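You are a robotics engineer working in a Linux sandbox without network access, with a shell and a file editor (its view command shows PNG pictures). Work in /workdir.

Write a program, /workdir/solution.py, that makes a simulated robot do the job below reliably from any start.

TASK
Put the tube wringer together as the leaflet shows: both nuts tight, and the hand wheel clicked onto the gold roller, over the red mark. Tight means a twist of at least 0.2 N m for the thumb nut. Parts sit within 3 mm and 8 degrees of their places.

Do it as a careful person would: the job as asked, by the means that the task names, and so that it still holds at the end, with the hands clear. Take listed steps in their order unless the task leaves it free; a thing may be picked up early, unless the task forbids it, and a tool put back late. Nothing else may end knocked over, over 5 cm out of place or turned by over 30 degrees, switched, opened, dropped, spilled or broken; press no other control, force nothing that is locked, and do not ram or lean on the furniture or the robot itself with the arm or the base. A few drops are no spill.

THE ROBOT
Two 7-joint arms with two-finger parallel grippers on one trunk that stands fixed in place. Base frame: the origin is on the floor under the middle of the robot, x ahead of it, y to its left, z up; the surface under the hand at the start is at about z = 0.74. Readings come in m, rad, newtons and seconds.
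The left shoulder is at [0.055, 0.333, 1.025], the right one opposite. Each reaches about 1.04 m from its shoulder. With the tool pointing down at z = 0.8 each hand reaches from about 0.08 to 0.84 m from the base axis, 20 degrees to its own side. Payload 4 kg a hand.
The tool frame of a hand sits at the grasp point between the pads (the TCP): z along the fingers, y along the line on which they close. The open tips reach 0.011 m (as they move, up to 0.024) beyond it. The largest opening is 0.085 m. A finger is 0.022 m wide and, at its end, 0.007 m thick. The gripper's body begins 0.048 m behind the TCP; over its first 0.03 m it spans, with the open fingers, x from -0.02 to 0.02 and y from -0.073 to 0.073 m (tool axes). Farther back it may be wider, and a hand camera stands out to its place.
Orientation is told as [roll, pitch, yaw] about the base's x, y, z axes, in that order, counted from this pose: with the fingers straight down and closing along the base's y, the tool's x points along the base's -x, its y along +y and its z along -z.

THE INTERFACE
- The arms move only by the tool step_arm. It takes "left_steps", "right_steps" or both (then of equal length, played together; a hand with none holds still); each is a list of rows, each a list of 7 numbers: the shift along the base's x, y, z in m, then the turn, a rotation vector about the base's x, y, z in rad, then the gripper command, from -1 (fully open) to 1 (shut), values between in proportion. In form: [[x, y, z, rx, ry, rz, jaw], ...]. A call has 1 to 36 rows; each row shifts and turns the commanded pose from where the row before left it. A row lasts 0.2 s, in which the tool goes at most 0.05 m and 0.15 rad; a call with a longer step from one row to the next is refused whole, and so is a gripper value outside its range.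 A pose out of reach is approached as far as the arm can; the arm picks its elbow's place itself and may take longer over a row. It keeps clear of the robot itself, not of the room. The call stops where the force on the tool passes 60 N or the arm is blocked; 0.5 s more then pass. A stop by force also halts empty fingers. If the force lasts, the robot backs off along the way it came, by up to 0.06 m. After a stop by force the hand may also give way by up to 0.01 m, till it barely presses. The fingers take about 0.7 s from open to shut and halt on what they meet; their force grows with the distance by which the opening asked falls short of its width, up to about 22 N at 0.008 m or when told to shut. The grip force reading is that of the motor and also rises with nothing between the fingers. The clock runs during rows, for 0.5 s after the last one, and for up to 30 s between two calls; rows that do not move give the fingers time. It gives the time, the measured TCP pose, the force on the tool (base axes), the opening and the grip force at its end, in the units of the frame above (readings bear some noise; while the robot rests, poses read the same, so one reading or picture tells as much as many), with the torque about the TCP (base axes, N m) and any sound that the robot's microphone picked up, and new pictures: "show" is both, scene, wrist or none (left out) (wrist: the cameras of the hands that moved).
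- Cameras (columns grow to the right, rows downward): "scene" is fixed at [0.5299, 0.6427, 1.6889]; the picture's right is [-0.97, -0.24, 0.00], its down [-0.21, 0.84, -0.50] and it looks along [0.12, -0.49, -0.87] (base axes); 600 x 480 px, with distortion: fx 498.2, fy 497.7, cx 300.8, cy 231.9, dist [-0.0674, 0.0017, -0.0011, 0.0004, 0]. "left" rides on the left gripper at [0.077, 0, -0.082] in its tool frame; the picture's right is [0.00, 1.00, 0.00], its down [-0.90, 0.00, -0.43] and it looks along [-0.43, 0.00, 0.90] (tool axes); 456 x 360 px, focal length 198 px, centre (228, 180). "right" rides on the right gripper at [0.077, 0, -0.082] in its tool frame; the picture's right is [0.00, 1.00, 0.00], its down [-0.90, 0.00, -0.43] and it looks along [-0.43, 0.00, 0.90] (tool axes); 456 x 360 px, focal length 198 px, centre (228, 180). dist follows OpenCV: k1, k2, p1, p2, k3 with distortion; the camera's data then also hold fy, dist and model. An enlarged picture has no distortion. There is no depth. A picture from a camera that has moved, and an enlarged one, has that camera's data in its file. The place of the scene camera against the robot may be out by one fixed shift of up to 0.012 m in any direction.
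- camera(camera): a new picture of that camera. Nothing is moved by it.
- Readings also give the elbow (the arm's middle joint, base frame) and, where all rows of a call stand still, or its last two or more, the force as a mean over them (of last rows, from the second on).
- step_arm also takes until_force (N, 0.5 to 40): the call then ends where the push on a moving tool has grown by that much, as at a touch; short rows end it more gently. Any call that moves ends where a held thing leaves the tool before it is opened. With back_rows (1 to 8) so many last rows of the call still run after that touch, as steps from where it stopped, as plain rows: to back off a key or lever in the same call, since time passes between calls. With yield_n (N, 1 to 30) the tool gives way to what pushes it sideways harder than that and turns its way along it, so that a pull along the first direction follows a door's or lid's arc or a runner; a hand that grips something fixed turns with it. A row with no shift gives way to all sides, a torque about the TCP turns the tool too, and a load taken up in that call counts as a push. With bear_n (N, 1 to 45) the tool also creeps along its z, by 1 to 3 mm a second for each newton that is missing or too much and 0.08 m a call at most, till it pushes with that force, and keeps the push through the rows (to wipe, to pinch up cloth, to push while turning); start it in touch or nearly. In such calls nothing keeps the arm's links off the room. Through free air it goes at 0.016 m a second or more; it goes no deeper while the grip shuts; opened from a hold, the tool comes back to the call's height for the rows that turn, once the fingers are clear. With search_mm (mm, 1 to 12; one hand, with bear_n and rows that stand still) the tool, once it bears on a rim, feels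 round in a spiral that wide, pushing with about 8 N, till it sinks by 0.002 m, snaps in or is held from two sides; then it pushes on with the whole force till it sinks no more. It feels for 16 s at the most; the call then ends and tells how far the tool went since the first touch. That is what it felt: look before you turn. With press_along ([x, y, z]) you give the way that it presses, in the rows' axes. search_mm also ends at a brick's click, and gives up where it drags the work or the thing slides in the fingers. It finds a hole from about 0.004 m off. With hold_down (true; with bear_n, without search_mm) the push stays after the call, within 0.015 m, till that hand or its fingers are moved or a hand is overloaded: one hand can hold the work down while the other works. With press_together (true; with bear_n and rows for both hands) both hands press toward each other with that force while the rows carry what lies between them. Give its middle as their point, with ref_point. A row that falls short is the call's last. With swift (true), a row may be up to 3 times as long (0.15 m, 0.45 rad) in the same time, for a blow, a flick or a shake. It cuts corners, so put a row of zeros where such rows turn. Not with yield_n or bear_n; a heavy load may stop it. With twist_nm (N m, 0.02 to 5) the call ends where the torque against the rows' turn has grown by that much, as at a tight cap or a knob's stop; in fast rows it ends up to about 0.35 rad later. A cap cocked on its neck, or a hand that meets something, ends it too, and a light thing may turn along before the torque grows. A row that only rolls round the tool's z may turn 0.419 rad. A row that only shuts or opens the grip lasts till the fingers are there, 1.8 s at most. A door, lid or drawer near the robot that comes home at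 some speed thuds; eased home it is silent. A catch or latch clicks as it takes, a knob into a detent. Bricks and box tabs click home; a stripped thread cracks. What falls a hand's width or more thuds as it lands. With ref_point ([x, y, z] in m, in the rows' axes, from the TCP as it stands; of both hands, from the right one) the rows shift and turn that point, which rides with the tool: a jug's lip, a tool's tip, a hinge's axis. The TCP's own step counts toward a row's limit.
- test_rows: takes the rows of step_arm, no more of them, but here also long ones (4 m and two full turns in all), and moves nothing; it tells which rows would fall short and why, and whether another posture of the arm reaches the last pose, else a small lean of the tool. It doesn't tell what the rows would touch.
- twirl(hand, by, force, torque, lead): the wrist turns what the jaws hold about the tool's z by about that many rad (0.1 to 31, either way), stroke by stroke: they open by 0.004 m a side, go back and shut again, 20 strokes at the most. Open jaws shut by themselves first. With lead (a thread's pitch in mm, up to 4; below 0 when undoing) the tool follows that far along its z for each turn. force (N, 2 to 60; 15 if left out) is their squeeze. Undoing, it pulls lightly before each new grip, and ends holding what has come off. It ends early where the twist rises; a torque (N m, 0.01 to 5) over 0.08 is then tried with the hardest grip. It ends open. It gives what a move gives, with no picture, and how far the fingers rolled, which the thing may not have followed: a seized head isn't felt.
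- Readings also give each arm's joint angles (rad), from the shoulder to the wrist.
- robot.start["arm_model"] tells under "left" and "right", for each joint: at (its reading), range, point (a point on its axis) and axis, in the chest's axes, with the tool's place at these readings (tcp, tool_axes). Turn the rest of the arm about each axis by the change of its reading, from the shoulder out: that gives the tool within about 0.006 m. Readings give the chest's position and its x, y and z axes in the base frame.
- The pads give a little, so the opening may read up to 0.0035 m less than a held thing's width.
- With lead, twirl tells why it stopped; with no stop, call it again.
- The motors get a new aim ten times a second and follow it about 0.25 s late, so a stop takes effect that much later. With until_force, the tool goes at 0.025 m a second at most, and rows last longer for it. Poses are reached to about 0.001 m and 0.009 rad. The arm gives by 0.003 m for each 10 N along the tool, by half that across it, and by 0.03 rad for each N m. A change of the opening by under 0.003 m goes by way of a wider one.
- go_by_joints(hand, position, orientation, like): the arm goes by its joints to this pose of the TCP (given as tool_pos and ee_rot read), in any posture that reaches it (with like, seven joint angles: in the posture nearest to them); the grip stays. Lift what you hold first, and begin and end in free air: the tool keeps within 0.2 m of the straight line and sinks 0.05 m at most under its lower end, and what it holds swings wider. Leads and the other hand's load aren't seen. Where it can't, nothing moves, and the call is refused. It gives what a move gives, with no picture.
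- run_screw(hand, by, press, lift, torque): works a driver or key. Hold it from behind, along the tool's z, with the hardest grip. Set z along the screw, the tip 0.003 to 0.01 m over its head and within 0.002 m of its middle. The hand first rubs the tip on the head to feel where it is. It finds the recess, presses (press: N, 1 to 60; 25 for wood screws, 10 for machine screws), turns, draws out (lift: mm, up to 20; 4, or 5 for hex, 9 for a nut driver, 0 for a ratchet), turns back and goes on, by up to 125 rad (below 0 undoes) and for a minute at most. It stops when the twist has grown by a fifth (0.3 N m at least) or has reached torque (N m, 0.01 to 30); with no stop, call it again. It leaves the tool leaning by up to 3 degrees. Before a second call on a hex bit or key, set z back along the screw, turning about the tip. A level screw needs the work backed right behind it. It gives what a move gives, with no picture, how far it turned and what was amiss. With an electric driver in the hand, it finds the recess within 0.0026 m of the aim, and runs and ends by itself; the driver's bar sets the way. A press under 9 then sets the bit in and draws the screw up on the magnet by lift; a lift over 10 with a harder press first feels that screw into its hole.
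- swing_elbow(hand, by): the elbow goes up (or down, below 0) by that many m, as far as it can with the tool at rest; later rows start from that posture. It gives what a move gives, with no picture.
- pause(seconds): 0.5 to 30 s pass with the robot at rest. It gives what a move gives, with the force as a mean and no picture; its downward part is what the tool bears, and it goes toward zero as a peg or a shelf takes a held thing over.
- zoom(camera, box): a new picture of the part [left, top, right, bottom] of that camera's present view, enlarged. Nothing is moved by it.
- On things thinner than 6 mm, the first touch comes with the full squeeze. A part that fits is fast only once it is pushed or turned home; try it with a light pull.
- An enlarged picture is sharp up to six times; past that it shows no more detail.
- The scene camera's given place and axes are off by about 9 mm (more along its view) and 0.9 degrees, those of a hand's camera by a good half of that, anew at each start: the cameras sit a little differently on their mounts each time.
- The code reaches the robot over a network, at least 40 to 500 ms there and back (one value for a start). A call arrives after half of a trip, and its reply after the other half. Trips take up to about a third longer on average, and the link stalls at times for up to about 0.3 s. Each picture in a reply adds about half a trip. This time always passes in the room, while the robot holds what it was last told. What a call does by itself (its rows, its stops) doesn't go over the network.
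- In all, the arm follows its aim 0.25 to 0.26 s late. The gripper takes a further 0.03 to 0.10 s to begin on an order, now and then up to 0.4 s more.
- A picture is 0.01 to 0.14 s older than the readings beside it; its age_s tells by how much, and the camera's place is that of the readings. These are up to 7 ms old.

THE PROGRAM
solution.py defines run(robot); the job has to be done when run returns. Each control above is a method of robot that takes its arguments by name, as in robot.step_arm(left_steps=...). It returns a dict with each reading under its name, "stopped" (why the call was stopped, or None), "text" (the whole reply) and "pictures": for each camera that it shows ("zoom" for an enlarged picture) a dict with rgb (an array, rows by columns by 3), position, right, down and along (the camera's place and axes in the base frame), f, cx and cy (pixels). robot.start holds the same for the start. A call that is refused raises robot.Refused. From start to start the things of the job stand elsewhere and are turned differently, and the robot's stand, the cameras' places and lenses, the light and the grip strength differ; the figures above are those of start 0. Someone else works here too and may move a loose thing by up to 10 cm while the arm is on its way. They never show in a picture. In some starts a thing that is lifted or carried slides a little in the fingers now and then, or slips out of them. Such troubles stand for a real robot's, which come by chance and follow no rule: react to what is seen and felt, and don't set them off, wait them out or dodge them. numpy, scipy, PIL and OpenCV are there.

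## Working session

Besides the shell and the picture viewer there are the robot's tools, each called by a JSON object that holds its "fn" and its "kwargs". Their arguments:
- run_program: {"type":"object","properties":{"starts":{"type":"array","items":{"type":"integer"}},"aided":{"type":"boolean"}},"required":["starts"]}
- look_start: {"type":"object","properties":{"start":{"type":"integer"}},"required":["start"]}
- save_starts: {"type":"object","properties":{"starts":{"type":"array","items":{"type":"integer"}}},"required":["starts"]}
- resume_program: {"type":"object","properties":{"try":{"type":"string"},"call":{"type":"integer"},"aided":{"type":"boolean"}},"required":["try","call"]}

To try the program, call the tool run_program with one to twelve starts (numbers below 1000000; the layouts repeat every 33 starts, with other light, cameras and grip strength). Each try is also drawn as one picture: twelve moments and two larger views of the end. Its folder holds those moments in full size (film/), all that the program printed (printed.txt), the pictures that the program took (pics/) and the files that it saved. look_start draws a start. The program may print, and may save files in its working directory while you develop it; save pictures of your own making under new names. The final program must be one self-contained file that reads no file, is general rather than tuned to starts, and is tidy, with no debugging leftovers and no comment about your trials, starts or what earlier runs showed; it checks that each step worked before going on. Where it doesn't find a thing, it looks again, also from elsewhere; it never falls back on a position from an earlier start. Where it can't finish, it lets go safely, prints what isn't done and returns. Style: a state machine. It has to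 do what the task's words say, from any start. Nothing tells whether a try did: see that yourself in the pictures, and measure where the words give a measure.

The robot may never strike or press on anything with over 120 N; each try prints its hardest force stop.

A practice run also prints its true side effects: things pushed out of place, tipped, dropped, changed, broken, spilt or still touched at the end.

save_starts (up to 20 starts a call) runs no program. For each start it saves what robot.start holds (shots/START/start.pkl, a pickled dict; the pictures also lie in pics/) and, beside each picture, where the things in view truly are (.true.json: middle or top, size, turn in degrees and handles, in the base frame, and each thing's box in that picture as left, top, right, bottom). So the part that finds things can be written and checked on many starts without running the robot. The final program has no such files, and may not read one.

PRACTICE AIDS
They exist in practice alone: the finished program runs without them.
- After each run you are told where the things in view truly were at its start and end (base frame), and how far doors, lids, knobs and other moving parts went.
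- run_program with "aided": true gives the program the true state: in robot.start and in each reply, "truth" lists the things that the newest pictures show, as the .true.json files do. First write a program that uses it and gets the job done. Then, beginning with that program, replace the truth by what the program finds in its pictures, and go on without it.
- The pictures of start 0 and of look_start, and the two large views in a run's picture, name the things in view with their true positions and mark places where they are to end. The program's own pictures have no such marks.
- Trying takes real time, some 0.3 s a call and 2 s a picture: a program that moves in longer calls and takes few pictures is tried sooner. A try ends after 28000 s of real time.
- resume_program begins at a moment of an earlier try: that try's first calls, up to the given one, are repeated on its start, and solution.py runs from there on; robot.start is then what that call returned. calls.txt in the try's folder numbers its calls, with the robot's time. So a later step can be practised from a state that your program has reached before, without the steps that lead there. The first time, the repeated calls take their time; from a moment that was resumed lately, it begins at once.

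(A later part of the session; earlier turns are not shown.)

```bash
cd /workdir; cat src/40_arm.py src/50_kinds.py
```

```text
# ---------------------------------------------------------------- an arm

DOWN = np.diag([-1.0, 1.0, -1.0])
LENS = pose((0.0768, 0, -0.081), np.array([[0, -0.9026, -0.4305], [1, 0, 0], [0, -0.4305, 0.9026]]))
FULL_OPENING = 0.085
UPPER_ARM, FOREARM, HAND = 0.4208, 0.3143, 0.3095
FARTHEST_WRIST = 0.727
WRIST_MARGIN = 0.55


class Trouble(Exception):
    """A step did not go as meant."""


def tool_rotation(yaw, lean=np.zeros(3)):
    return turn(lean) @ turn(Z * yaw) @ DOWN


def yaw_and_lean(T):
    lean = unit(np.cross(-Z, T[:3, 2])) * np.arccos(np.clip(-T[2, 2], -1, 1))
    return yaw_of(turn(-lean) @ T[:3, :3] @ DOWN), lean


class Arm:
    def __init__(self, robot, side):
        self.robot, self.side = robot, side
        model, chest = robot.start["arm_model"][side], np.array(robot.start["chest position"])
        self.shoulder = chest + np.r_[model["point"][0][:2], model["point"][1][2]]
        self.hand_sign = np.sign(np.dot(model["axis"][6], model["tool_axes"][2]))
        picture = robot.start["pictures"][side]
        self.picture_size, self.focal = np.array(picture["rgb"].shape[1::-1]), picture["f"]
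        self.camera, self.offsets = Camera(), []
        self.frame = None
        self.opening = FULL_OPENING
        self.load = None         # the width of what the fingers hold
        self.clicks = 0
        self.read(robot.start)

    # readings

    def read(self, reply):
        def value(name):
            return np.array(reply[f"{self.side}_{name}"], float)

        self.pose = pose(value("tool_pos"), Rotation.from_euler("xyz", value("ee_rot")).as_matrix() @ DOWN)
        self.width, self.joints = float(value("width")), value("joint angles")
        self.force, self.text, self.stopped = value("ft_force"), reply["text"], reply["stopped"]
        self.clicks += bool(re.search("heard:.*(snap|click)", self.text))

    def call(self, control, **arguments):
        try:
            self.read(getattr(self.robot, control)(**arguments))
        except self.robot.Refused as refusal:
            raise Trouble(f"{control} was refused: {refusal}") from refusal
        if self.load is not None and self.width < self.load - 5 * MM:
            self.load = None
            raise Trouble("the part left the fingers")

    # reach

    def to_wrist(self, T):
        return T[:3, 3] - HAND * T[:3, 2] - self.shoulder

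    def bearing(self, T):
        return np.arctan2(*self.to_wrist(T)[1::-1])

    def forearm(self, T):
        """Its direction with the elbow up."""
        out = self.to_wrist(T)
        far = np.linalg.norm(out)
        droop = np.arccos(np.clip((far ** 2 + FOREARM ** 2 - UPPER_ARM ** 2) / (2 * far * FOREARM), -1, 1))
        return turn(unit(np.cross(Z, out)) * droop) @ unit(out)

    def hinge(self, T):
        """The axis about which the wrist bends, and how far the forearm is rolled for that."""
        hinge, level = unit(np.cross(self.forearm(T), T[:3, 2])), unit(np.cross(Z, self.to_wrist(T)))
        return np.copysign(1, hinge @ level) * hinge, np.arccos(min(abs(hinge @ level), 1))

    def winding(self, T):
        """How far the hand is turned from the wrist's stop, between 0 and a full turn."""
        x, y, _ = self.hinge(T)[0] @ T[:3, :3]
        return np.arctan2(-x, y) % (2 * np.pi)

    def stretch(self, T):
        """Above 0 where the wrist is too far away, too near the trunk or too sharply bent."""
        far = np.linalg.norm(self.to_wrist(T))
        if far > FARTHEST_WRIST:
            return far - FARTHEST_WRIST
        bend = np.arccos(np.clip(self.forearm(T) @ T[:3, 2], -1, 1))
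        x, y, _ = self.to_wrist(T)
        to_chest = np.hypot(x, max(abs(y + self.shoulder[1]) - abs(self.shoulder[1]), 0))
        return max(far - FARTHEST_WRIST, 0.28 - far, 0.17 - to_chest, 0.1 * (bend - 1.93))

    def strain(self, T):
        """How awkward a pose is for this arm; infinite where it can't take it."""
        stretch = self.stretch(T)
        spare = np.pi - abs(self.winding(T) - np.pi) if stretch < 0 else 0
        if spare < WRIST_MARGIN:
            return np.inf
        return (np.linalg.norm(yaw_and_lean(T)[1]) + 8 * max(stretch + 0.025, 0) + 0.6 * max(1.1 - spare, 0)
                + max(self.hinge(T)[1] - 0.7, 0))

    def leaned(self, T, pivot=None, least=0.0):
        """The pose, leaned about a point toward the shoulder as far as it takes to reach it."""
        pivot = T[:3, 3] if pivot is None else pivot
        axis = unit(np.cross(pivot - self.shoulder, Z))
        for angle in np.arange(least, 0.9, 0.02):
            tilted = pose(pivot, turn(axis * angle)) @ shifted(T, -pivot)
            if self.stretch(tilted) < -0.005:
                break
        return tilted

    # moves

    def jaw(self):
        return float(1 - 2 * np.clip(self.opening, 0, FULL_OPENING) / FULL_OPENING)

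    def step(self, rows, **options):
        self.call("step_arm", **{f"{self.side}_steps": [[*map(float, row), self.jaw()] for row in rows]}, **options)

    def poses_through(self, goals, stride):
        """A way through these poses that turns the hand the way round that the wrist allows."""
        poses = [self.pose]
        yaw, lean = yaw_and_lean(self.pose)
        wound = self.bearing(self.pose) + np.pi - self.hand_sign * self.joints[6]
        yaw = wound + wrap(yaw - wound)
        for goal in goals:
            goal_yaw, goal_lean = yaw_and_lean(goal)
            change = wrap(goal_yaw - yaw)
            if abs(change) > 0.3:
                wound = self.bearing(goal) + self.winding(goal)
                change = wound + wrap(goal_yaw - wound) - yaw
            here, shift = poses[-1][:3, 3], (goal - poses[-1])[:3, 3]
            n = 1 + int(max(np.linalg.norm(shift) / stride, np.hypot(change, np.linalg.norm(goal_lean - lean)) / 0.125))
            poses += [pose(here + shift * k, tool_rotation(yaw + change * k, lean + (goal_lean - lean) * k))
                      for k in np.arange(1, n + 1) / n]
            yaw, lean = yaw + change, goal_lean
        return poses

    def rows_through(self, goals, stride):
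        poses = self.poses_through(goals, stride)
        return [np.r_[(b - a)[:3, 3], turn_vector(b[:3, :3] @ a[:3, :3].T)] for a, b in zip(poses, poses[1:])]

    def miss(self, goal):
        return distance_between(self.pose, goal)

    def is_pressing(self):
        return np.linalg.norm(self.force) > 4

    def move(self, *goals, stride=0.04):
        rows = self.rows_through(goals, stride)
        for first in range(0, len(rows), 36):
            self.step(rows[first:first + 36])
            if self.stopped or "out of reach" in self.text:
                break
        if self.stopped:
            raise Trouble(f"the arm was stopped: {self.stopped}")
        if self.miss(goals[-1]) > 8 * MM:
            raise Trouble("the arm fell short")

    def settle(self, goal, tolerance):
        for _ in range(6):
            if self.miss(goal) < tolerance or self.is_pressing():
                return
            self.move(goal, stride=0.01)

    def feel(self, goal, force, stride=2 * MM, **options):
        """Moves toward a pose till something pushes back; tells whether something did."""
        self.step(self.rows_through([goal], max(stride, self.miss(goal) / 34)), until_force=force, **options)
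        return bool(self.stopped)

    def grip(self, opening):
        self.opening, self.load = opening, None
        self.step([np.zeros(6)])

    def park(self):
        """Up and to its own side, with the elbow high and the wrist in the middle of its range."""
        out = np.sign(self.shoulder[1])
        spot = self.shoulder + [0.33, 0.14 * out, 0.06]
        if self.pose[2, 3] < spot[2] - 0.1:
            with contextlib.suppress(Trouble):
                self.move(self.leaned(shifted(self.pose, Z * (spot[2] - 0.08 - self.pose[2, 3]))))
        if self.pose[2, 3] < spot[2] - 0.14:
            self.move(pose(spot, tool_rotation(np.pi)), stride=0.02)
        self.call("go_by_joints", hand=self.side, position=spot.tolist(), orientation=[0, 0, float(np.pi)],
                  like=[-0.4 * out * self.hand_sign, 0.2, 0, 1.6, 0, 1.3, 0])

    # pictures

    def look(self, points=None, screens=()):
        """A view from this hand's camera, enlarged to hold these points."""
        if points is None:
            picture = self.robot.camera(camera=self.side)["pictures"][self.side]
        else:
            picture = self.robot.zoom(camera=self.side, box=self.box_around(points))["pictures"]["zoom"]
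        view = View(picture, self.camera, screens)
        self.offsets.append((self.pose @ LENS)[:3, 3] - view.given[:3, 3])
        if self.frame is None:
            self.camera.shift = np.median(self.offsets, axis=0)
        view.tool = shifted(view.given, self.camera.shift) @ inverse(LENS)
        view.screens.append((gripper_shape(self.width), view.tool))
        return view

    def box_around(self, points):
        size = self.picture_size
        q = carry(inverse(self.pose @ LENS @ twist(self.camera.mount)), points)
        uv = np.clip(size / 2 + self.focal * q[:, :2] / np.maximum(q[:, 2:], 0.02), 0, size)
        half = size / 2 * np.clip((np.ptp(uv, axis=0) / size).max(), 1 / 6, 1)
        middle = np.clip((uv.min(axis=0) + uv.max(axis=0)) / 2, half, size - half)
        return [int(round(v)) for v in (*(middle - half), *(middle + half))]

    def viewpoint(self, target, distance, yaw, lean):
        """A pose from which the camera sees the target in the part of its picture that the fingers leave free."""
        sight = np.array([-np.sin(0.15), 0, np.cos(0.15)])
        R = tool_rotation(yaw)
        return self.leaned(pose(target - R @ (sight * distance + LENS[:3, 3]), R), target, lean)


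# ---------------------------------------------------------------- the parts, and how each is held

STAND = Shape([Box((-60, 60), (-40, 40), (0, 8))])
STAND_HEIGHT = 8 * MM


def spins(axis, degrees):
    return [pose(rotation=turn(axis * np.radians(angle))) for angle in degrees]


def grasps(width, contact, leans, *floors, across=Y, down=-Z):
    """Poses of the tool on a part, as (opening, pose), with the pads over the contact (mm).

    Each floor (normal, level) is a plane in the part's axes that no corner of the pads may pass.
    """
    found = []
    for lean, side in itertools.product(np.radians(leans), SIDES):
        R = turn(across * lean) @ np.column_stack([np.cross(side * across, down), side * across, down])
        tip = np.array(contact) + 9 * R[:, 2]
        for normal, level in floors:
            tip = tip + normal * max(level - tip @ normal + 11 * abs(R[:, 0] @ normal), 0)
        found.append((width * MM, pose(tip * MM - R[:, 2] * tip_depth(width * MM), R)))
    return found


@dataclass(eq=False)
class Rest:
    """A way in which a part can lie on the table."""
    tipped: np.ndarray       # the turn from its usual way, a rotation vector in degrees
    height: float            # of its origin, mm
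    period: float            # the least turn about the vertical that leaves it looking much the same, degrees
    turns: list              # turns that make no difference to its use
    grasps: dict             # by the way of lying that they lead to; 0 is the usual one
    two_ended: bool = False  # half a turn changes its look only a little
    credit: float = 0        # added to its score, where many of its edges are faint

    def at(self, x, y, level, yaw):
        return flat_pose(x, y, TABLE + level + self.height * MM, yaw) @ pose(rotation=turn(np.radians(self.tipped)))

    def nearest(self, T, other):
        """The equivalent of a pose that is turned most like another."""
        return max((T @ S for S in self.turns), key=lambda option: np.sum(option[:3, :3] * other[:3, :3]))


@dataclass(eq=False)
class Kind:
    name: str
    shape: Shape
    tint: Callable
    spin: np.ndarray         # the axis about which it is round, or zeros
    rests: list              # the usual one first
    on_stand: bool = False


ZERO = np.zeros(3)
AS_IS = [pose()]
ROLLS = spins(X, range(-42, 43, 7))
HALF_TURNS = spins(Z, (0, 180))
QUARTER_TURNS = spins(Z, range(0, 360, 90))
ROUND_X, ROUND_Z = spins(X, range(0, 360, 15)), spins(Z, range(0, 360, 10))
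LEANS, TIPPING = range(-36, 37, 6), range(35, 56, 5)
ROLLER_GRASPS = {0: [grasp for x in (0, -20, 20) for grasp in grasps(25.4, X * x, (0,), (Z, -7))]}

GOLD_ROLLER = Kind("gold roller", GOLD, yellowness, X, on_stand=True, rests=[
    Rest(ZERO, 12.9, 180, ROLLS, ROLLER_GRASPS, two_ended=True)])
SILVER_ROLLER = Kind("silver roller", SILVER, greyness, X, on_stand=True, rests=[
    Rest(ZERO, 12.9, 180, [a @ b for a in HALF_TURNS for b in ROLLS], ROLLER_GRASPS)])
PRESSURE_BLOCK = Kind("pressure block", BLOCK, blackness, ZERO, [
    Rest(ZERO, 15, 90, QUARTER_TURNS, {0: grasps(14, (0, 0, 9.5), LEANS, (Z, 2.5))}),
    Rest(-90 * Y, 7, 360, AS_IS, {
        0: grasps(14, (0, 0, 3), TIPPING, (X, -5), (Z, -13)),
        1: grasps(14, ZERO, LEANS, (X, -5), down=-X) + grasps(29.8, ZERO, LEANS, (X, -5), across=Z, down=-X)})])
WRINGER_BRIDGE = Kind("bridge", BRIDGE, blackness, ZERO, [
    Rest(ZERO, 0, 180, HALF_TURNS, {
        0: grasps(13.5, (0, 0, 18), LEANS, (Z, 11)) + grasps(35.5, (0, 0, 18), LEANS, (Z, 11), across=X)}),
    Rest(-90 * X, 27, 360, AS_IS, {0: grasps(35.5, (0, 0, 18), TIPPING, (Z, 11), across=X)})])
THUMB_NUT = Kind("thumb nut", NUT, yellowness, Z, [
    Rest(ZERO, 7, 0, ROUND_Z, {0: grasps(24.6, (0, 0, 2), (0, 3, 6, 9, 14, 20, 26, 32, 38), (Z, -4.5))}),
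    Rest(-90 * Y, 12.4, 180, AS_IS, two_ended=True, credit=0.06, grasps={
        0: grasps(24.6, (0, 0, 2), TIPPING, (X, -10), (Z, -6.5)),
        1: grasps(24.6, (0, 0, 2), LEANS, (X, -10), down=-X) + grasps(14, ZERO, LEANS, (X, -10), across=Z, down=-X)}),
    Rest(180 * Y, 7, 0, ROUND_Z, credit=0.1, grasps={
        1: grasps(24.6, (0, 0, 2), (122, 126, 130), (X, -12), (-Z, -5.5)),
        2: grasps(24.6, (0, 0, 2), LEANS, (-Z, -5), down=Z)})])
HAND_WHEEL = Kind("hand wheel", WHEEL, redness, X, on_stand=True, rests=[
    Rest(ZERO, 20.8, 180, ROLLS, {0: grasps(41, (-2, 0, 0), range(16, 49, 8), (Z, -13))}, two_ended=True),
    Rest(-90 * Y, 11, 0, ROUND_X, {0: grasps(41, (-3, 0, 0), TIPPING, (X, -9), (Z, -19))}),
    Rest(90 * Y, 10.7, 0, ROUND_X, {0: grasps(41, (-3, 0, 0), np.negative(TIPPING), (-X, -8.5), (Z, -19))})])
KINDS = (GOLD_ROLLER, SILVER_ROLLER, PRESSURE_BLOCK, WRINGER_BRIDGE, THUMB_NUT, HAND_WHEEL)


@dataclass(eq=False)
class Step:
    kind: Kind
    place: tuple             # of the part's origin in the frame's axes, mm
    travel: tuple            # from its place back to where it first meets the frame, mm
    short: float = 0         # how far from its place it stops when merely pushed, mm

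    @property
    def seat(self):
        return pose(np.array(self.place) * MM)


STEPS = (
    Step(GOLD_ROLLER, (0, 0, 35.4), (0, 0, 60)),
    Step(SILVER_ROLLER, (0, 0, 61.4), (0, 0, 34)),
    *(Step(PRESSURE_BLOCK, (POST_X * s, 0, 81.4), (0, 0, 15.6)) for s in SIDES),
    Step(WRINGER_BRIDGE, (0, 0, 96.5), (0, 0, 19.5)),
    *(Step(THUMB_NUT, (POST_X * s, STUD_Y * s, 112.5), (0, 0, 10.5), 6.6) for s in SIDES),
    Step(HAND_WHEEL, (79, 0, 35.4), (15, 0, 0)),
)


@dataclass(eq=False)
class Part:
    kind: Kind
    rest: Rest
    pose: np.ndarray
    score: float = 1.0

    @property
    def fallen(self):
        return self.rest is not self.kind.rests[0]

    @property
    def level(self):
        """The height above the table of what it lies on."""
        return self.pose[2, 3] - TABLE - self.rest.height * MM

    @property
    def perched(self):
        return self.level > STAND_HEIGHT + 5 * MM

    def gap_to(self, other):
        """From this part's middle to the other's surface."""
        return other.kind.shape.distance(carry(inverse(other.pose), self.pose[:3, 3]))

    def could_lie_among(self, things):
        """Whether it is none of these things and sinks into none and, if perched, rests on one."""
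        if any(shape is self.kind.shape and np.linalg.norm((T - self.pose)[:3, 3]) < 0.008 for shape, T in things):
            return False
        own = self.kind.shape, self.pose
        gap, back = min(gap_between(own, thing) for thing in things), min(gap_between(thing, own) for thing in things)
        return gap > -0.004 and (not self.perched or min(gap, back) < 0.004)


def gap_between(thing, other):
    """From the edges of one (shape, pose) to the surface of another."""
    return other[0].distance(carry(inverse(other[1]) @ thing[1], thing[0].points)).min()


@functools.lru_cache(maxsize=None)
def hand_spheres(opening):
    """Spheres (centres, radii) in the tool's axes that cover the hand, with room to spare on all but the pads."""
    gap, tip = opening / 2 / MM, tip_depth(opening) / MM
    spheres = [(80, 0, -98, 23)] + [(57, y, -153, 23) for y in (-33, -11, 11, 33)]                      # cameras
    spheres += [(-47, y, z, 11) for y in (-10, 0, 10) for z in (-91, -103, -115)]                       # socket
    spheres += [(0, 0, z, 44) for z in range(-145, -330, -25)]                                          # wrist
    spheres += [(28 * np.cos(a), 28 * np.sin(a), -113, 13) for a in np.radians(range(0, 360, 24))]
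    spheres += [(0, y, z, 20) for y in (-26, -9, 9, 26) for z in (-66, -85)]                            # palm
    for s in SIDES:
        links = (14, (gap + 7, tip - 44), (13, -79)), (7, (gap + 25, tip - 52), (56 + 0.2 * gap, -64 - 0.55 * gap))
        spheres += [(t * x, s * y, z, 10) for x, a, b in links for y, z in np.linspace(a, b, 6) for t in SIDES]
        spheres += [(0, s * (gap + 16), tip - 51, 14)]
        spheres += [(x, s * (gap + y), tip - z, 0) for x in np.linspace(-11, 11, 6)                     # finger
                    for z in (0, 4, 8, 14, 21, 28, 35) for y in np.linspace(0, 7 if z < 8 else 12.5, 3)]
    spheres = np.array(spheres) * MM
    return spheres[:, :3], spheres[:, 3]


def clearance(tool, opening, obstacles):
    centres, radii = hand_spheres(round(opening, 3))
    centres = carry(tool, centres)
    gap = (centres[:, 2] - TABLE - radii).min()
    for shape, T in obstacles:
        local = carry(inverse(T), centres)
        near = np.linalg.norm(local, axis=1) < shape.reach + radii + 0.015
        if near.any():
            gap = min(gap, (shape.distance(local[near]) - radii[near]).min())
    return gap


def backed(tool, distance):
    return shifted(tool, -distance * tool[:3, 2])


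def first_touch(tool, out, shape, T):
    """The pose at which the shut finger tips, coming in to this one from the given side, meet a shape."""
    tips = np.array(list(itertools.product(range(-11, 12), (-7, -3.5, 0, 3.5, 7), (0, -5, -10)))) * MM
    poses = [shifted(tool, out * distance) for distance in np.arange(0.05, 0, -0.2 * MM)]
    gaps = np.array([shape.distance(carry(inverse(T) @ at, tips + Z * tip_depth(0))).min() for at in poses])
    return poses[np.argmax(gaps < 0)]
```

```bash
cd /workdir; cat src/55_parts.py; sed -n 1,330p src/60_job.py
```

```text
# ---------------------------------------------------------------- finding parts in a view

def around(T, shape, margin):
    """Corners of a box round a shape at a pose, for framing it in a picture."""
    low, high = shape.corners.min(axis=0) - margin, shape.corners.max(axis=0) + margin
    return carry(T, np.array(list(itertools.product(*zip(low, high)))))


def colours_at(view, points):
    return sample(view.rgb, view.project(points)[None])[0].astype(float).T


def red_mark_seen(views, frame):
    """How red the place of the mark looks if the frame stands so."""
    points = carry(frame, np.array([(x, y, 8.3) for x in range(74, 97, 4) for y in range(-9, 10, 6)]) * MM)
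    values = [np.zeros(1)]
    for view in views:
        seen = view.shows(points) & ~FRAME.hides(carry(inverse(frame), points), carry(inverse(frame), view.eye))
        if seen.any():
            values.append(redness(*colours_at(view, points[seen])))
    return np.concatenate(values).mean()


def spot_frames(view, centre, radius):
    """Poses at which a view shows the frame, best first."""
    rests = [flat_pose(0, 0, TABLE, yaw) for yaw in np.arange(0, np.pi, np.pi / 36)]
    fits = [refine([view], FRAME, T, (0.01, 0.01, 0.015, 0.015, 0.015, 0.1), 4 * MM)
            for _, T in search(view, FRAME, greenness, rests, centre, radius)]
    return [T for T, support in sorted(fits, key=lambda fit: -fit[1]) if support > 0.55]


def is_plausible(view, shape, T):
    """Whether most of a part is in view, with wood round it: a part drawn in the leaflet has none."""
    eye = carry(inverse(T), view.eye)
    outline = carry(T, shape.outline(eye)[0])
    if view.shows(outline).sum() <= 0.6 * len(outline):
        return False
    ring = circle(np.r_[T[:2, 3], TABLE], Z, shape.reach + 5 * MM, 2 * MM)[0]
    ring = ring[view.shows(ring) & ~shape.hides(carry(inverse(T), ring), eye)]
    if len(ring) < 10:
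        return True
    r, g, b = colours_at(view, ring)
    return np.mean(((r > g - 4) & (g > 0.45 * r) & (r - b > 0.22 * r)) | (g > 200)) > 0.5


def reversed_ends(shape, T):
    """The pose turned by half a turn about the vertical through the middle of the coloured solid."""
    middle = carry(T, shape.coloured.mean(axis=0))
    return pose(middle, HALF_TURNS[1][:3, :3]) @ shifted(T, -middle)


def fit_part(views, kind, rest, start, askew):
    """The best (pose, support) near a start: level or, where that fits clearly better, askew; either way round."""
    shape, fits = kind.shape, []
    up, tilts = np.abs(start[2, :3]), 1 - kind.spin
    for _ in range(3 if rest.two_ended else 1):
        level = refine(views, shape, start, np.r_[5 * MM * (1 - up), 0.2 * up * tilts], 1.5 * shape.cell)
        fits.append(level)
        if askew:
            T, support = refine(views, shape, start, np.r_[[5 * MM] * 3, 0.2 * tilts], 4 * MM)
            if T[2, 3] > TABLE + (rest.height - 2) * MM:
                fits.append((T, support - 0.05))
        start = reversed_ends(shape, level[0])
    return max(fits, key=lambda fit: fit[1])


def spot_parts(views, kind, rests, centre, radius, layers, askew):
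    """Parts of a kind that the first view shows near a point, fitted to all views.

    layers: groups of heights above the table on which a part may lie; each group is searched at its first.
    """
    view, shape, parts = views[0], kind.shape, []
    most = 12 if shape.reach < 0.02 else 6       # shadows and stains pass for small parts more often

    def matches(rest, levels, middle, reach):
        count = int(np.ceil(np.radians(rest.period) * shape.reach / (3.5 * shape.cell))) or 1
        poses = [rest.at(0, 0, levels[0], np.radians(rest.period) * k / count) for k in range(count)]
        return [(match, T, rest, levels) for match, T in search(view, shape, kind.tint, poses, middle, reach, most)]

    rough = [found for way in itertools.product(rests, layers) for found in matches(*way, centre, radius)]
    likeliest = sorted(rough, key=lambda found: -found[0])[:most + 2]
    closer = [found for _, T, *way in likeliest for found in matches(*way, T[:3, 3], 4 * shape.cell)[:1]]
    for match, T, rest, levels in closer:
        for level in levels if match > 0.3 else ():
            along_sight = (T[:3, 3] - view.eye) * (level - levels[0]) / (T[2, 3] - view.eye[2])
            fitted, support = fit_part(views, kind, rest, shifted(T, along_sight), askew)
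            if is_plausible(view, shape, fitted):
                parts.append(Part(kind, rest, fitted, (match + support) / 2 + rest.credit))
    return parts


# ---------------------------------------------------------------- the job

HIGH, LOW = 0.14, 0.055      # heights over the table that clear the wringer, and the loose parts
APPROACH, PASSING_GAP = 0.045, 0.006
SPARE_OPENING, TIGHT_OPENING = 0.018, 0.007
RELEASE_OPENING = 0.008
TOUCH_GIVE = 0.7 * MM        # of the arm, in a light touch
LEAFLET_FOOT, LEAFLET_HEIGHT = 0.16, 0.28
SURVEY_POINTS = ((0.25, -0.09), (0.25, 0.1), (0, 0.12), (0, -0.12), (-0.25, -0.11), (-0.25, 0.12))
LEAST_SCORE = 0.52
FIRM_HOLD, LOOSE_HOLD = (0.8 * MM, 0.015, 1.5 * MM), (4 * MM, 0.15, 4 * MM)     # shift, pitch, blur
NUT_TORQUES = 0.28, 0.22     # asked at first, and at last of fingers that slip on the rim
THREAD_PITCH = 1.0
MOST_STATES = 90             # spent on one step of the leaflet


@dataclass
class Move:
    """How a part gets to its place, or to a spot on the table."""
    cost: float = np.inf
    arm: Arm = None
    width: float = 0
    opening: float = 0           # of the fingers on their way to the part
    tool: np.ndarray = None      # in the part's axes
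    start: np.ndarray = None     # the part's pose at either end, of all that are equivalent
    goal: np.ndarray = None
    spot: Part = None


def cheapest(moves):
    return min(moves, key=lambda move: move.cost, default=Move())


class Job:
    """Each state does one thing, checks it, and returns the next state."""

    def __init__(self, robot):
        self.robot = robot
        self.arms = [Arm(robot, side) for side in ("left", "right")]
        self.arm = None          # the arm that is out over the table
        self.frame = None
        self.done = []           # steps
        self.loose = []          # parts on the table
        self.stands = []
        self.mistaken = []       # parts that were not there on a closer look
        self.upset = []          # kinds of part that may have fallen over
        self.failed = []         # (arm, pose) where the hand had no luck
        self.surveys = 0
        self.states = 0          # spent on this step
        self.looks = 0           # at a part, since the last pick or survey
        self.part = None         # the part in work
        self.move = Move()
        self.in_hand = None      # its pose in the tool's axes
        self.aim = None          # the pose at which the hand is about to work
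        self.at_place = False    # whether the part in work has been brought to its place

    def run(self):
        state = self.start
        while self.states < MOST_STATES and self.step:
            self.states += 1
            try:
                state = state()
            except Trouble as trouble:
                print(f"Trouble: {trouble}")
                state = self.recover
        self.finish()

    @property
    def step(self):
        return next((step for step in STEPS if step not in self.done), None)

    # ------------------------------------------------------------ what stands where

    def frame_for(self, arm):
        return self.frame if arm.frame is None else arm.frame

    def assembly(self, arm):
        frame = self.frame_for(arm)
        return [] if frame is None else [(FRAME, frame)] + [(step.kind.shape, frame @ step.seat) for step in self.done]

    def obstacles(self, arm, loose=True):
        return (self.assembly(arm) + [(STAND, T) for T in self.stands]
                + [(part.kind.shape, part.pose) for part in self.loose if loose and part is not self.part])

    def facing(self):
        """The frame's pose with its y pointing away from the robot."""
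        return self.frame if self.frame[:2, 1] @ self.frame[:2, 3] > 0 else self.frame @ HALF_TURNS[1]

    def crowding(self, tool):
        """How far the hand reaches into the space behind the frame, where the leaflet leans."""
        centres, radii = hand_spheres(FULL_OPENING)
        _, y, z = carry(inverse(self.facing()) @ tool, centres).T
        depth = np.minimum(0.87 * (y - LEAFLET_FOOT) - 0.5 * z, LEAFLET_HEIGHT - z) + radii
        return max(depth[radii > 0.015].max(), 0)

    # ------------------------------------------------------------ getting about

    def use(self, arm):
        if self.arm not in (arm, None):
            self.arm.park()
        self.arm = arm
        if self.frame is not None and arm.frame is None:
            self.calibrate()

    def lifted(self, T, height=HIGH):
        """The pose raised till the hand and what it holds are this high over the table."""
        points = np.array([[0, 0, 0.026], [0.11, 0, -0.065]])
        if self.arm.load is not None:
            points = np.vstack([points, carry(self.in_hand, self.part.kind.shape.corners)])
        for _ in range(2):
            T = self.arm.leaned(shifted(T, Z * max(TABLE + height - carry(T, points)[:, 2].min(), 0)))
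        return T

    def travel(self, goal):
        """Up, across and down."""
        arm = self.arm
        arm.move(*([goal] if arm.miss(goal) < 0.012 else [self.lifted(arm.pose), self.lifted(goal), goal]))

    def passing_height(self, T):
        """The least height at which the hand and the part in it are clear of the wringer and the leaflet."""
        things = self.assembly(self.arm)
        for height in np.arange(LOW, HIGH, 0.005):
            tool = self.lifted(T, height)
            held = self.part.kind.shape, tool @ self.in_hand
            gaps = [gap_between(*pair) for thing in things for pair in ((held, thing), (thing, held))]
            if min(*gaps, clearance(tool, self.arm.load, things)) > PASSING_GAP and not self.crowding(tool):
                return height
        return HIGH

    def convey(self, *goals):
        """Carries the part gently through these poses, as low as the wringer allows, so that it can't fall far."""
        way = self.arm.poses_through([self.lifted(T, LOW) for T in goals], 0.01)
        heights = maximum_filter1d([self.passing_height(T) for T in way], 7)
        way = [self.lifted(T, height) for T, height in zip(way, heights)]
        self.arm.move(*way[:-1:2], way[-1], stride=0.022)
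        self.arm.move(goals[-1], stride=0.02)

    def viewpoint(self, arm, target, distance, yaw):
        """A pose for viewing a target, leaned back till it is clear of things, as (cost, pose)."""
        for lean in np.arange(0, 0.8, 0.1):
            T = arm.viewpoint(target, distance, yaw, lean)
            if self.frame is None or (clearance(T, FULL_OPENING, self.obstacles(arm)) > 0.01 and not self.crowding(T)):
                return arm.strain(T), T
        return np.inf, None

    def look_over(self, target, distance, radius, yaw):
        """A view of the table round a point, with whichever hand gets there more easily."""
        options = [(*self.viewpoint(arm, target, distance, yaw), arm) for arm in self.arms]
        cost, T, arm = min(options, key=lambda option: option[0] + 0.5 * (option[2] is not self.arm))
        if cost == np.inf:
            return None
        self.use(arm)
        arm.opening = FULL_OPENING
        self.travel(T)
        return arm.look(circle(target, Z, radius, 1)[0], self.assembly(arm))

    # ------------------------------------------------------------ finding the frame and the parts

    def start(self):
        for arm in self.arms:
            arm.park()
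        return self.find_frame

    def frame_guesses(self):
        """Where the frame may stand: as the scene camera shows it, then as the hands see it from high up."""
        for picture in self.robot.start["pictures"]["scene"], self.robot.camera(camera="scene")["pictures"]["scene"]:
            scene = View(picture, Camera())
            middle = scene.eye + scene.pose[:3, 2] * (TABLE - scene.eye[2]) / scene.pose[2, 2]
            yield from spot_frames(scene, middle, 0.45)
        for target in np.array([(0.55, 0, TABLE), (0.5, -0.4, TABLE), (0.5, 0.4, TABLE)]):
            view = self.look_over(target, 0.48, 0.45, np.pi)
            yield from spot_frames(view, target, 0.4) if view else ()

    def find_frame(self):
        for guess in self.frame_guesses():
            view = self.look_over(np.r_[guess[:2, 3], TABLE], 0.4, 0.15, np.pi)
            for T in spot_frames(view, guess[:3, 3], 0.08) if view else ():
                ends = [flat_pose(*T[:2, 3], TABLE, yaw_of(T) + half) for half in (0, np.pi)]
                self.frame = max(ends, key=lambda end: red_mark_seen([view], end))
                self.calibrate()
                return self.survey
        raise Trouble("the frame was not found")

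    def view_frame(self, margin, screens):
        """Close views of the frame from several sides."""
        arm, views = self.arm, []
        arm.opening = FULL_OPENING
        middle = self.frame[:3, 3] + 0.045 * Z
        rounds = ((1.1, 0.05), (2.5, -0.05), (3.8, 0.05), (5.2, -0.05))
        for winding, aside in rounds if arm.winding(arm.pose) < np.pi else rounds[::-1]:
            yaw = np.arctan2(*(middle - arm.shoulder)[1::-1]) + winding
            cost, T = self.viewpoint(arm, middle + aside * tool_rotation(yaw)[:, 1], 0.22 + 3 * margin, yaw)
            if cost < np.inf:
                self.travel(T)
                views.append(arm.look(around(self.frame, FRAME, margin), screens))
        if len(views) < 2:
            raise Trouble(f"the {arm.side} hand gets no view of the frame")
        return views

    def calibrate(self):
        """Finds both the frame's pose and the camera's place on the hand."""
        arm = self.arm
        views = self.view_frame(0, self.assembly(arm)[1:])
        frame, support = refine(views, FRAME, self.frame, (0.01, 0.01, 0, 0, 0, 0.05), 7 * MM, calibrate=True)
        if support < 0.5:
            arm.camera.mount = np.zeros(6)
            raise Trouble("the views of the frame don't agree")
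        self.frame = arm.frame = max((frame, frame @ HALF_TURNS[1]), key=lambda end: red_mark_seen(views, end))

    def wanted(self, kind):
        return sum(step.kind is kind and step not in self.done for step in STEPS)

    def ground(self, part):
        """The height above the table of what a part would lie on where it is."""
        point = np.r_[part.pose[:2, 3], TABLE + STAND_HEIGHT / 2]
        boards = [(STAND, T) for T in self.stands] + ([(FRAME, self.frame)] if part.kind in self.upset else [])
        raised = any(shape.distance(carry(inverse(T), point)) < 0 for shape, T in boards)
        return STAND_HEIGHT * (raised or part.kind.on_stand and not self.stands)

    def spot(self, views, kind, centre, radius, heights=()):
        """The parts of a kind that the views show on the table, or else at about these heights, best first."""
        upset = kind in self.upset
        layers = [(h, h - 7 * MM, h + 7 * MM) for h in heights] or [(0, STAND_HEIGHT)[::-1 if kind.on_stand else 1]]
        rests = kind.rests if upset else kind.rests[:1]
        parts = spot_parts(views, kind, rests, centre, radius, layers, askew=upset and len(views) > 1)
        for part in parts:
            misplaced = not part.perched and abs(part.level - self.ground(part)) > 0.6 * STAND_HEIGHT
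            part.score -= 0.15 / len(views) ** 2 * misplaced
        return sorted((part for part in parts if part.could_lie_among(self.assembly(self.arm))),
                      key=lambda part: -part.score)

    def survey(self):
        """Looks over the table round the frame, each time from elsewhere, and notes all loose parts."""
        sighted, facing = [], self.facing()
        spread, turned = ((1, 0), (1.1, 0.5), (1.3, -0.5))[self.surveys % 3]
        self.surveys, self.looks = self.surveys + 1, 0
        for x, y in SURVEY_POINTS[::1 if self.arm.side == "right" else -1]:
            target = carry(facing, (x * spread, y, 0))
            view = self.look_over(target, 0.38, 0.16, yaw_of(facing) - np.pi / 2 + turned)
            for kind in filter(self.wanted, KINDS if view else ()):
                sighted += self.spot([view], kind, target, 0.2)
        self.note(sighted)
        return self.search_frame if self.step.kind in self.upset else self.choose

    def search_frame(self):
        """A part that has fallen may also lie on the wringer, or in its place."""
        self.use(min(self.arms, key=lambda arm: np.linalg.norm(self.frame[:3, 3] - arm.shoulder)))
        views, sighted = self.view_frame(0.015, self.assembly(self.arm)), list(self.loose)
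        kind, heights = self.step.kind, np.arange(STAND_HEIGHT, 0.12, 0.02)
        for first in self.surveys % 2, self.surveys % 2 + 2:
            sighted += self.spot(views[first:] + views[:first], kind, self.frame[:3, 3], 0.12, heights)
        fitted = Part(kind, kind.rests[0], self.frame @ self.step.seat)
        above = self.look_over(fitted.pose[:3, 3], 0.22, kind.shape.reach + 0.02, yaw_of(self.facing()) - np.pi / 2)
        if above:
            sighted += self.spot([above, *views], kind, fitted.pose[:3, 3], 0.02, [fitted.level])
        self.note(sighted)
        return self.choose

    def note(self, sighted):
        """Keeps the likeliest of the sighted parts, as many of each kind as are still wanted."""
        def trust(part):
            mistakes = sum(part.kind is other.kind and part.gap_to(other) < 0.005 for other in self.mistaken)
            return part.score - 0.1 * mistakes - LEAST_SCORE

        def keep(parts):
            kept = []
            for part in parts:
                missing = sum(other.kind is part.kind for other in kept) < self.wanted(part.kind)
                if missing and all(part.gap_to(other) > 0.006 for other in kept):
                    kept.append(part)
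            return kept

        ranked = sorted((part for part in sighted if trust(part) > 0), key=trust, reverse=True)
        gold_first = sorted(ranked, key=lambda part: part.kind is not GOLD_ROLLER)       # in sun it looks silver
        self.loose = max(keep(ranked), keep(gold_first), key=lambda parts: sum(map(trust, parts)))
        self.stands = self.stands or [flat_pose(*part.pose[:2, 3], TABLE, yaw_of(part.pose))
                                      for part in self.loose if part.kind.on_stand]

    # ------------------------------------------------------------ planning

    def pose_cost(self, arm, tool, opening, rise, obstacles):
        """The cost of working at a pose and of leaving it by this shift."""
        cost = max(arm.strain(tool), arm.strain(shifted(tool, rise)), arm.strain(backed(tool, APPROACH)))
        if cost == np.inf:
            return cost
        gap = min(clearance(backed(tool, back), opening, obstacles) for back in (0, APPROACH / 2, APPROACH))
        if gap < 0.0003:
            return np.inf
        failures = sum(other is arm and distance_between(tool, T) < 0.02 for other, T in self.failed)
        return cost + 60 * max(0.004 - gap, 0) + 15 * self.crowding(tool) + failures

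    def best_turn(self, arm, part, tool, opening, rise, loose=True):
        """Of the part's equivalent poses, the cheapest one to hold with this grasp, as (cost, pose)."""
        best, obstacles = (np.inf, None), self.obstacles(arm, loose)
        options = [(arm.strain(part.pose @ S @ tool), part.pose @ S) for S in part.rest.turns]
        for strain, option in sorted(options, key=lambda entry: entry[0]):
            if strain >= best[0]:
                break
            cost = self.pose_cost(arm, option @ tool, opening, rise, obstacles)
            if cost < best[0]:
                best = (cost, option)
        return best

    def picks(self, part, onward):
        """The ways to take a part up so that it can then lie in another way, cheapest first.

        Where there is no room, the fingers are opened less and, at the last, may brush other loose parts.
        """
        moves = []
        for spare, loose in (SPARE_OPENING, True), (TIGHT_OPENING, True), (TIGHT_OPENING, False):
            for arm, (width, tool) in itertools.product(self.arms, () if moves else part.rest.grasps.get(onward, ())):
                cost, start = self.best_turn(arm, part, tool, width + spare, 0.02 * Z, loose)
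                cost += 0.2 * (arm is not self.arm) + 0.3 * (arm.frame is None) + 5 * width + 2 * (not loose)
                if part.kind in (GOLD_ROLLER, SILVER_ROLLER):
                    cost += 150 * abs(tool[0, 3])
                if cost < np.inf:
                    moves.append(Move(cost, arm, width, width + spare, tool, start))
        return sorted(moves, key=lambda move: move.cost)

    def plan_place(self, pick, spot):
        arm, step, opening = pick.arm, self.step, pick.width + RELEASE_OPENING
        if spot:
            return self.best_turn(arm, spot, pick.tool, opening, 0.02 * Z)
        wobble = np.linalg.norm(yaw_and_lean(pick.tool)[1]) * (step.kind is THUMB_NUT)
        if wobble > 0.17:
            return np.inf, None
        frame = self.frame_for(arm)
        cost, goal = self.best_turn(arm, Part(step.kind, step.kind.rests[0], frame @ step.seat), pick.tool, opening,
```

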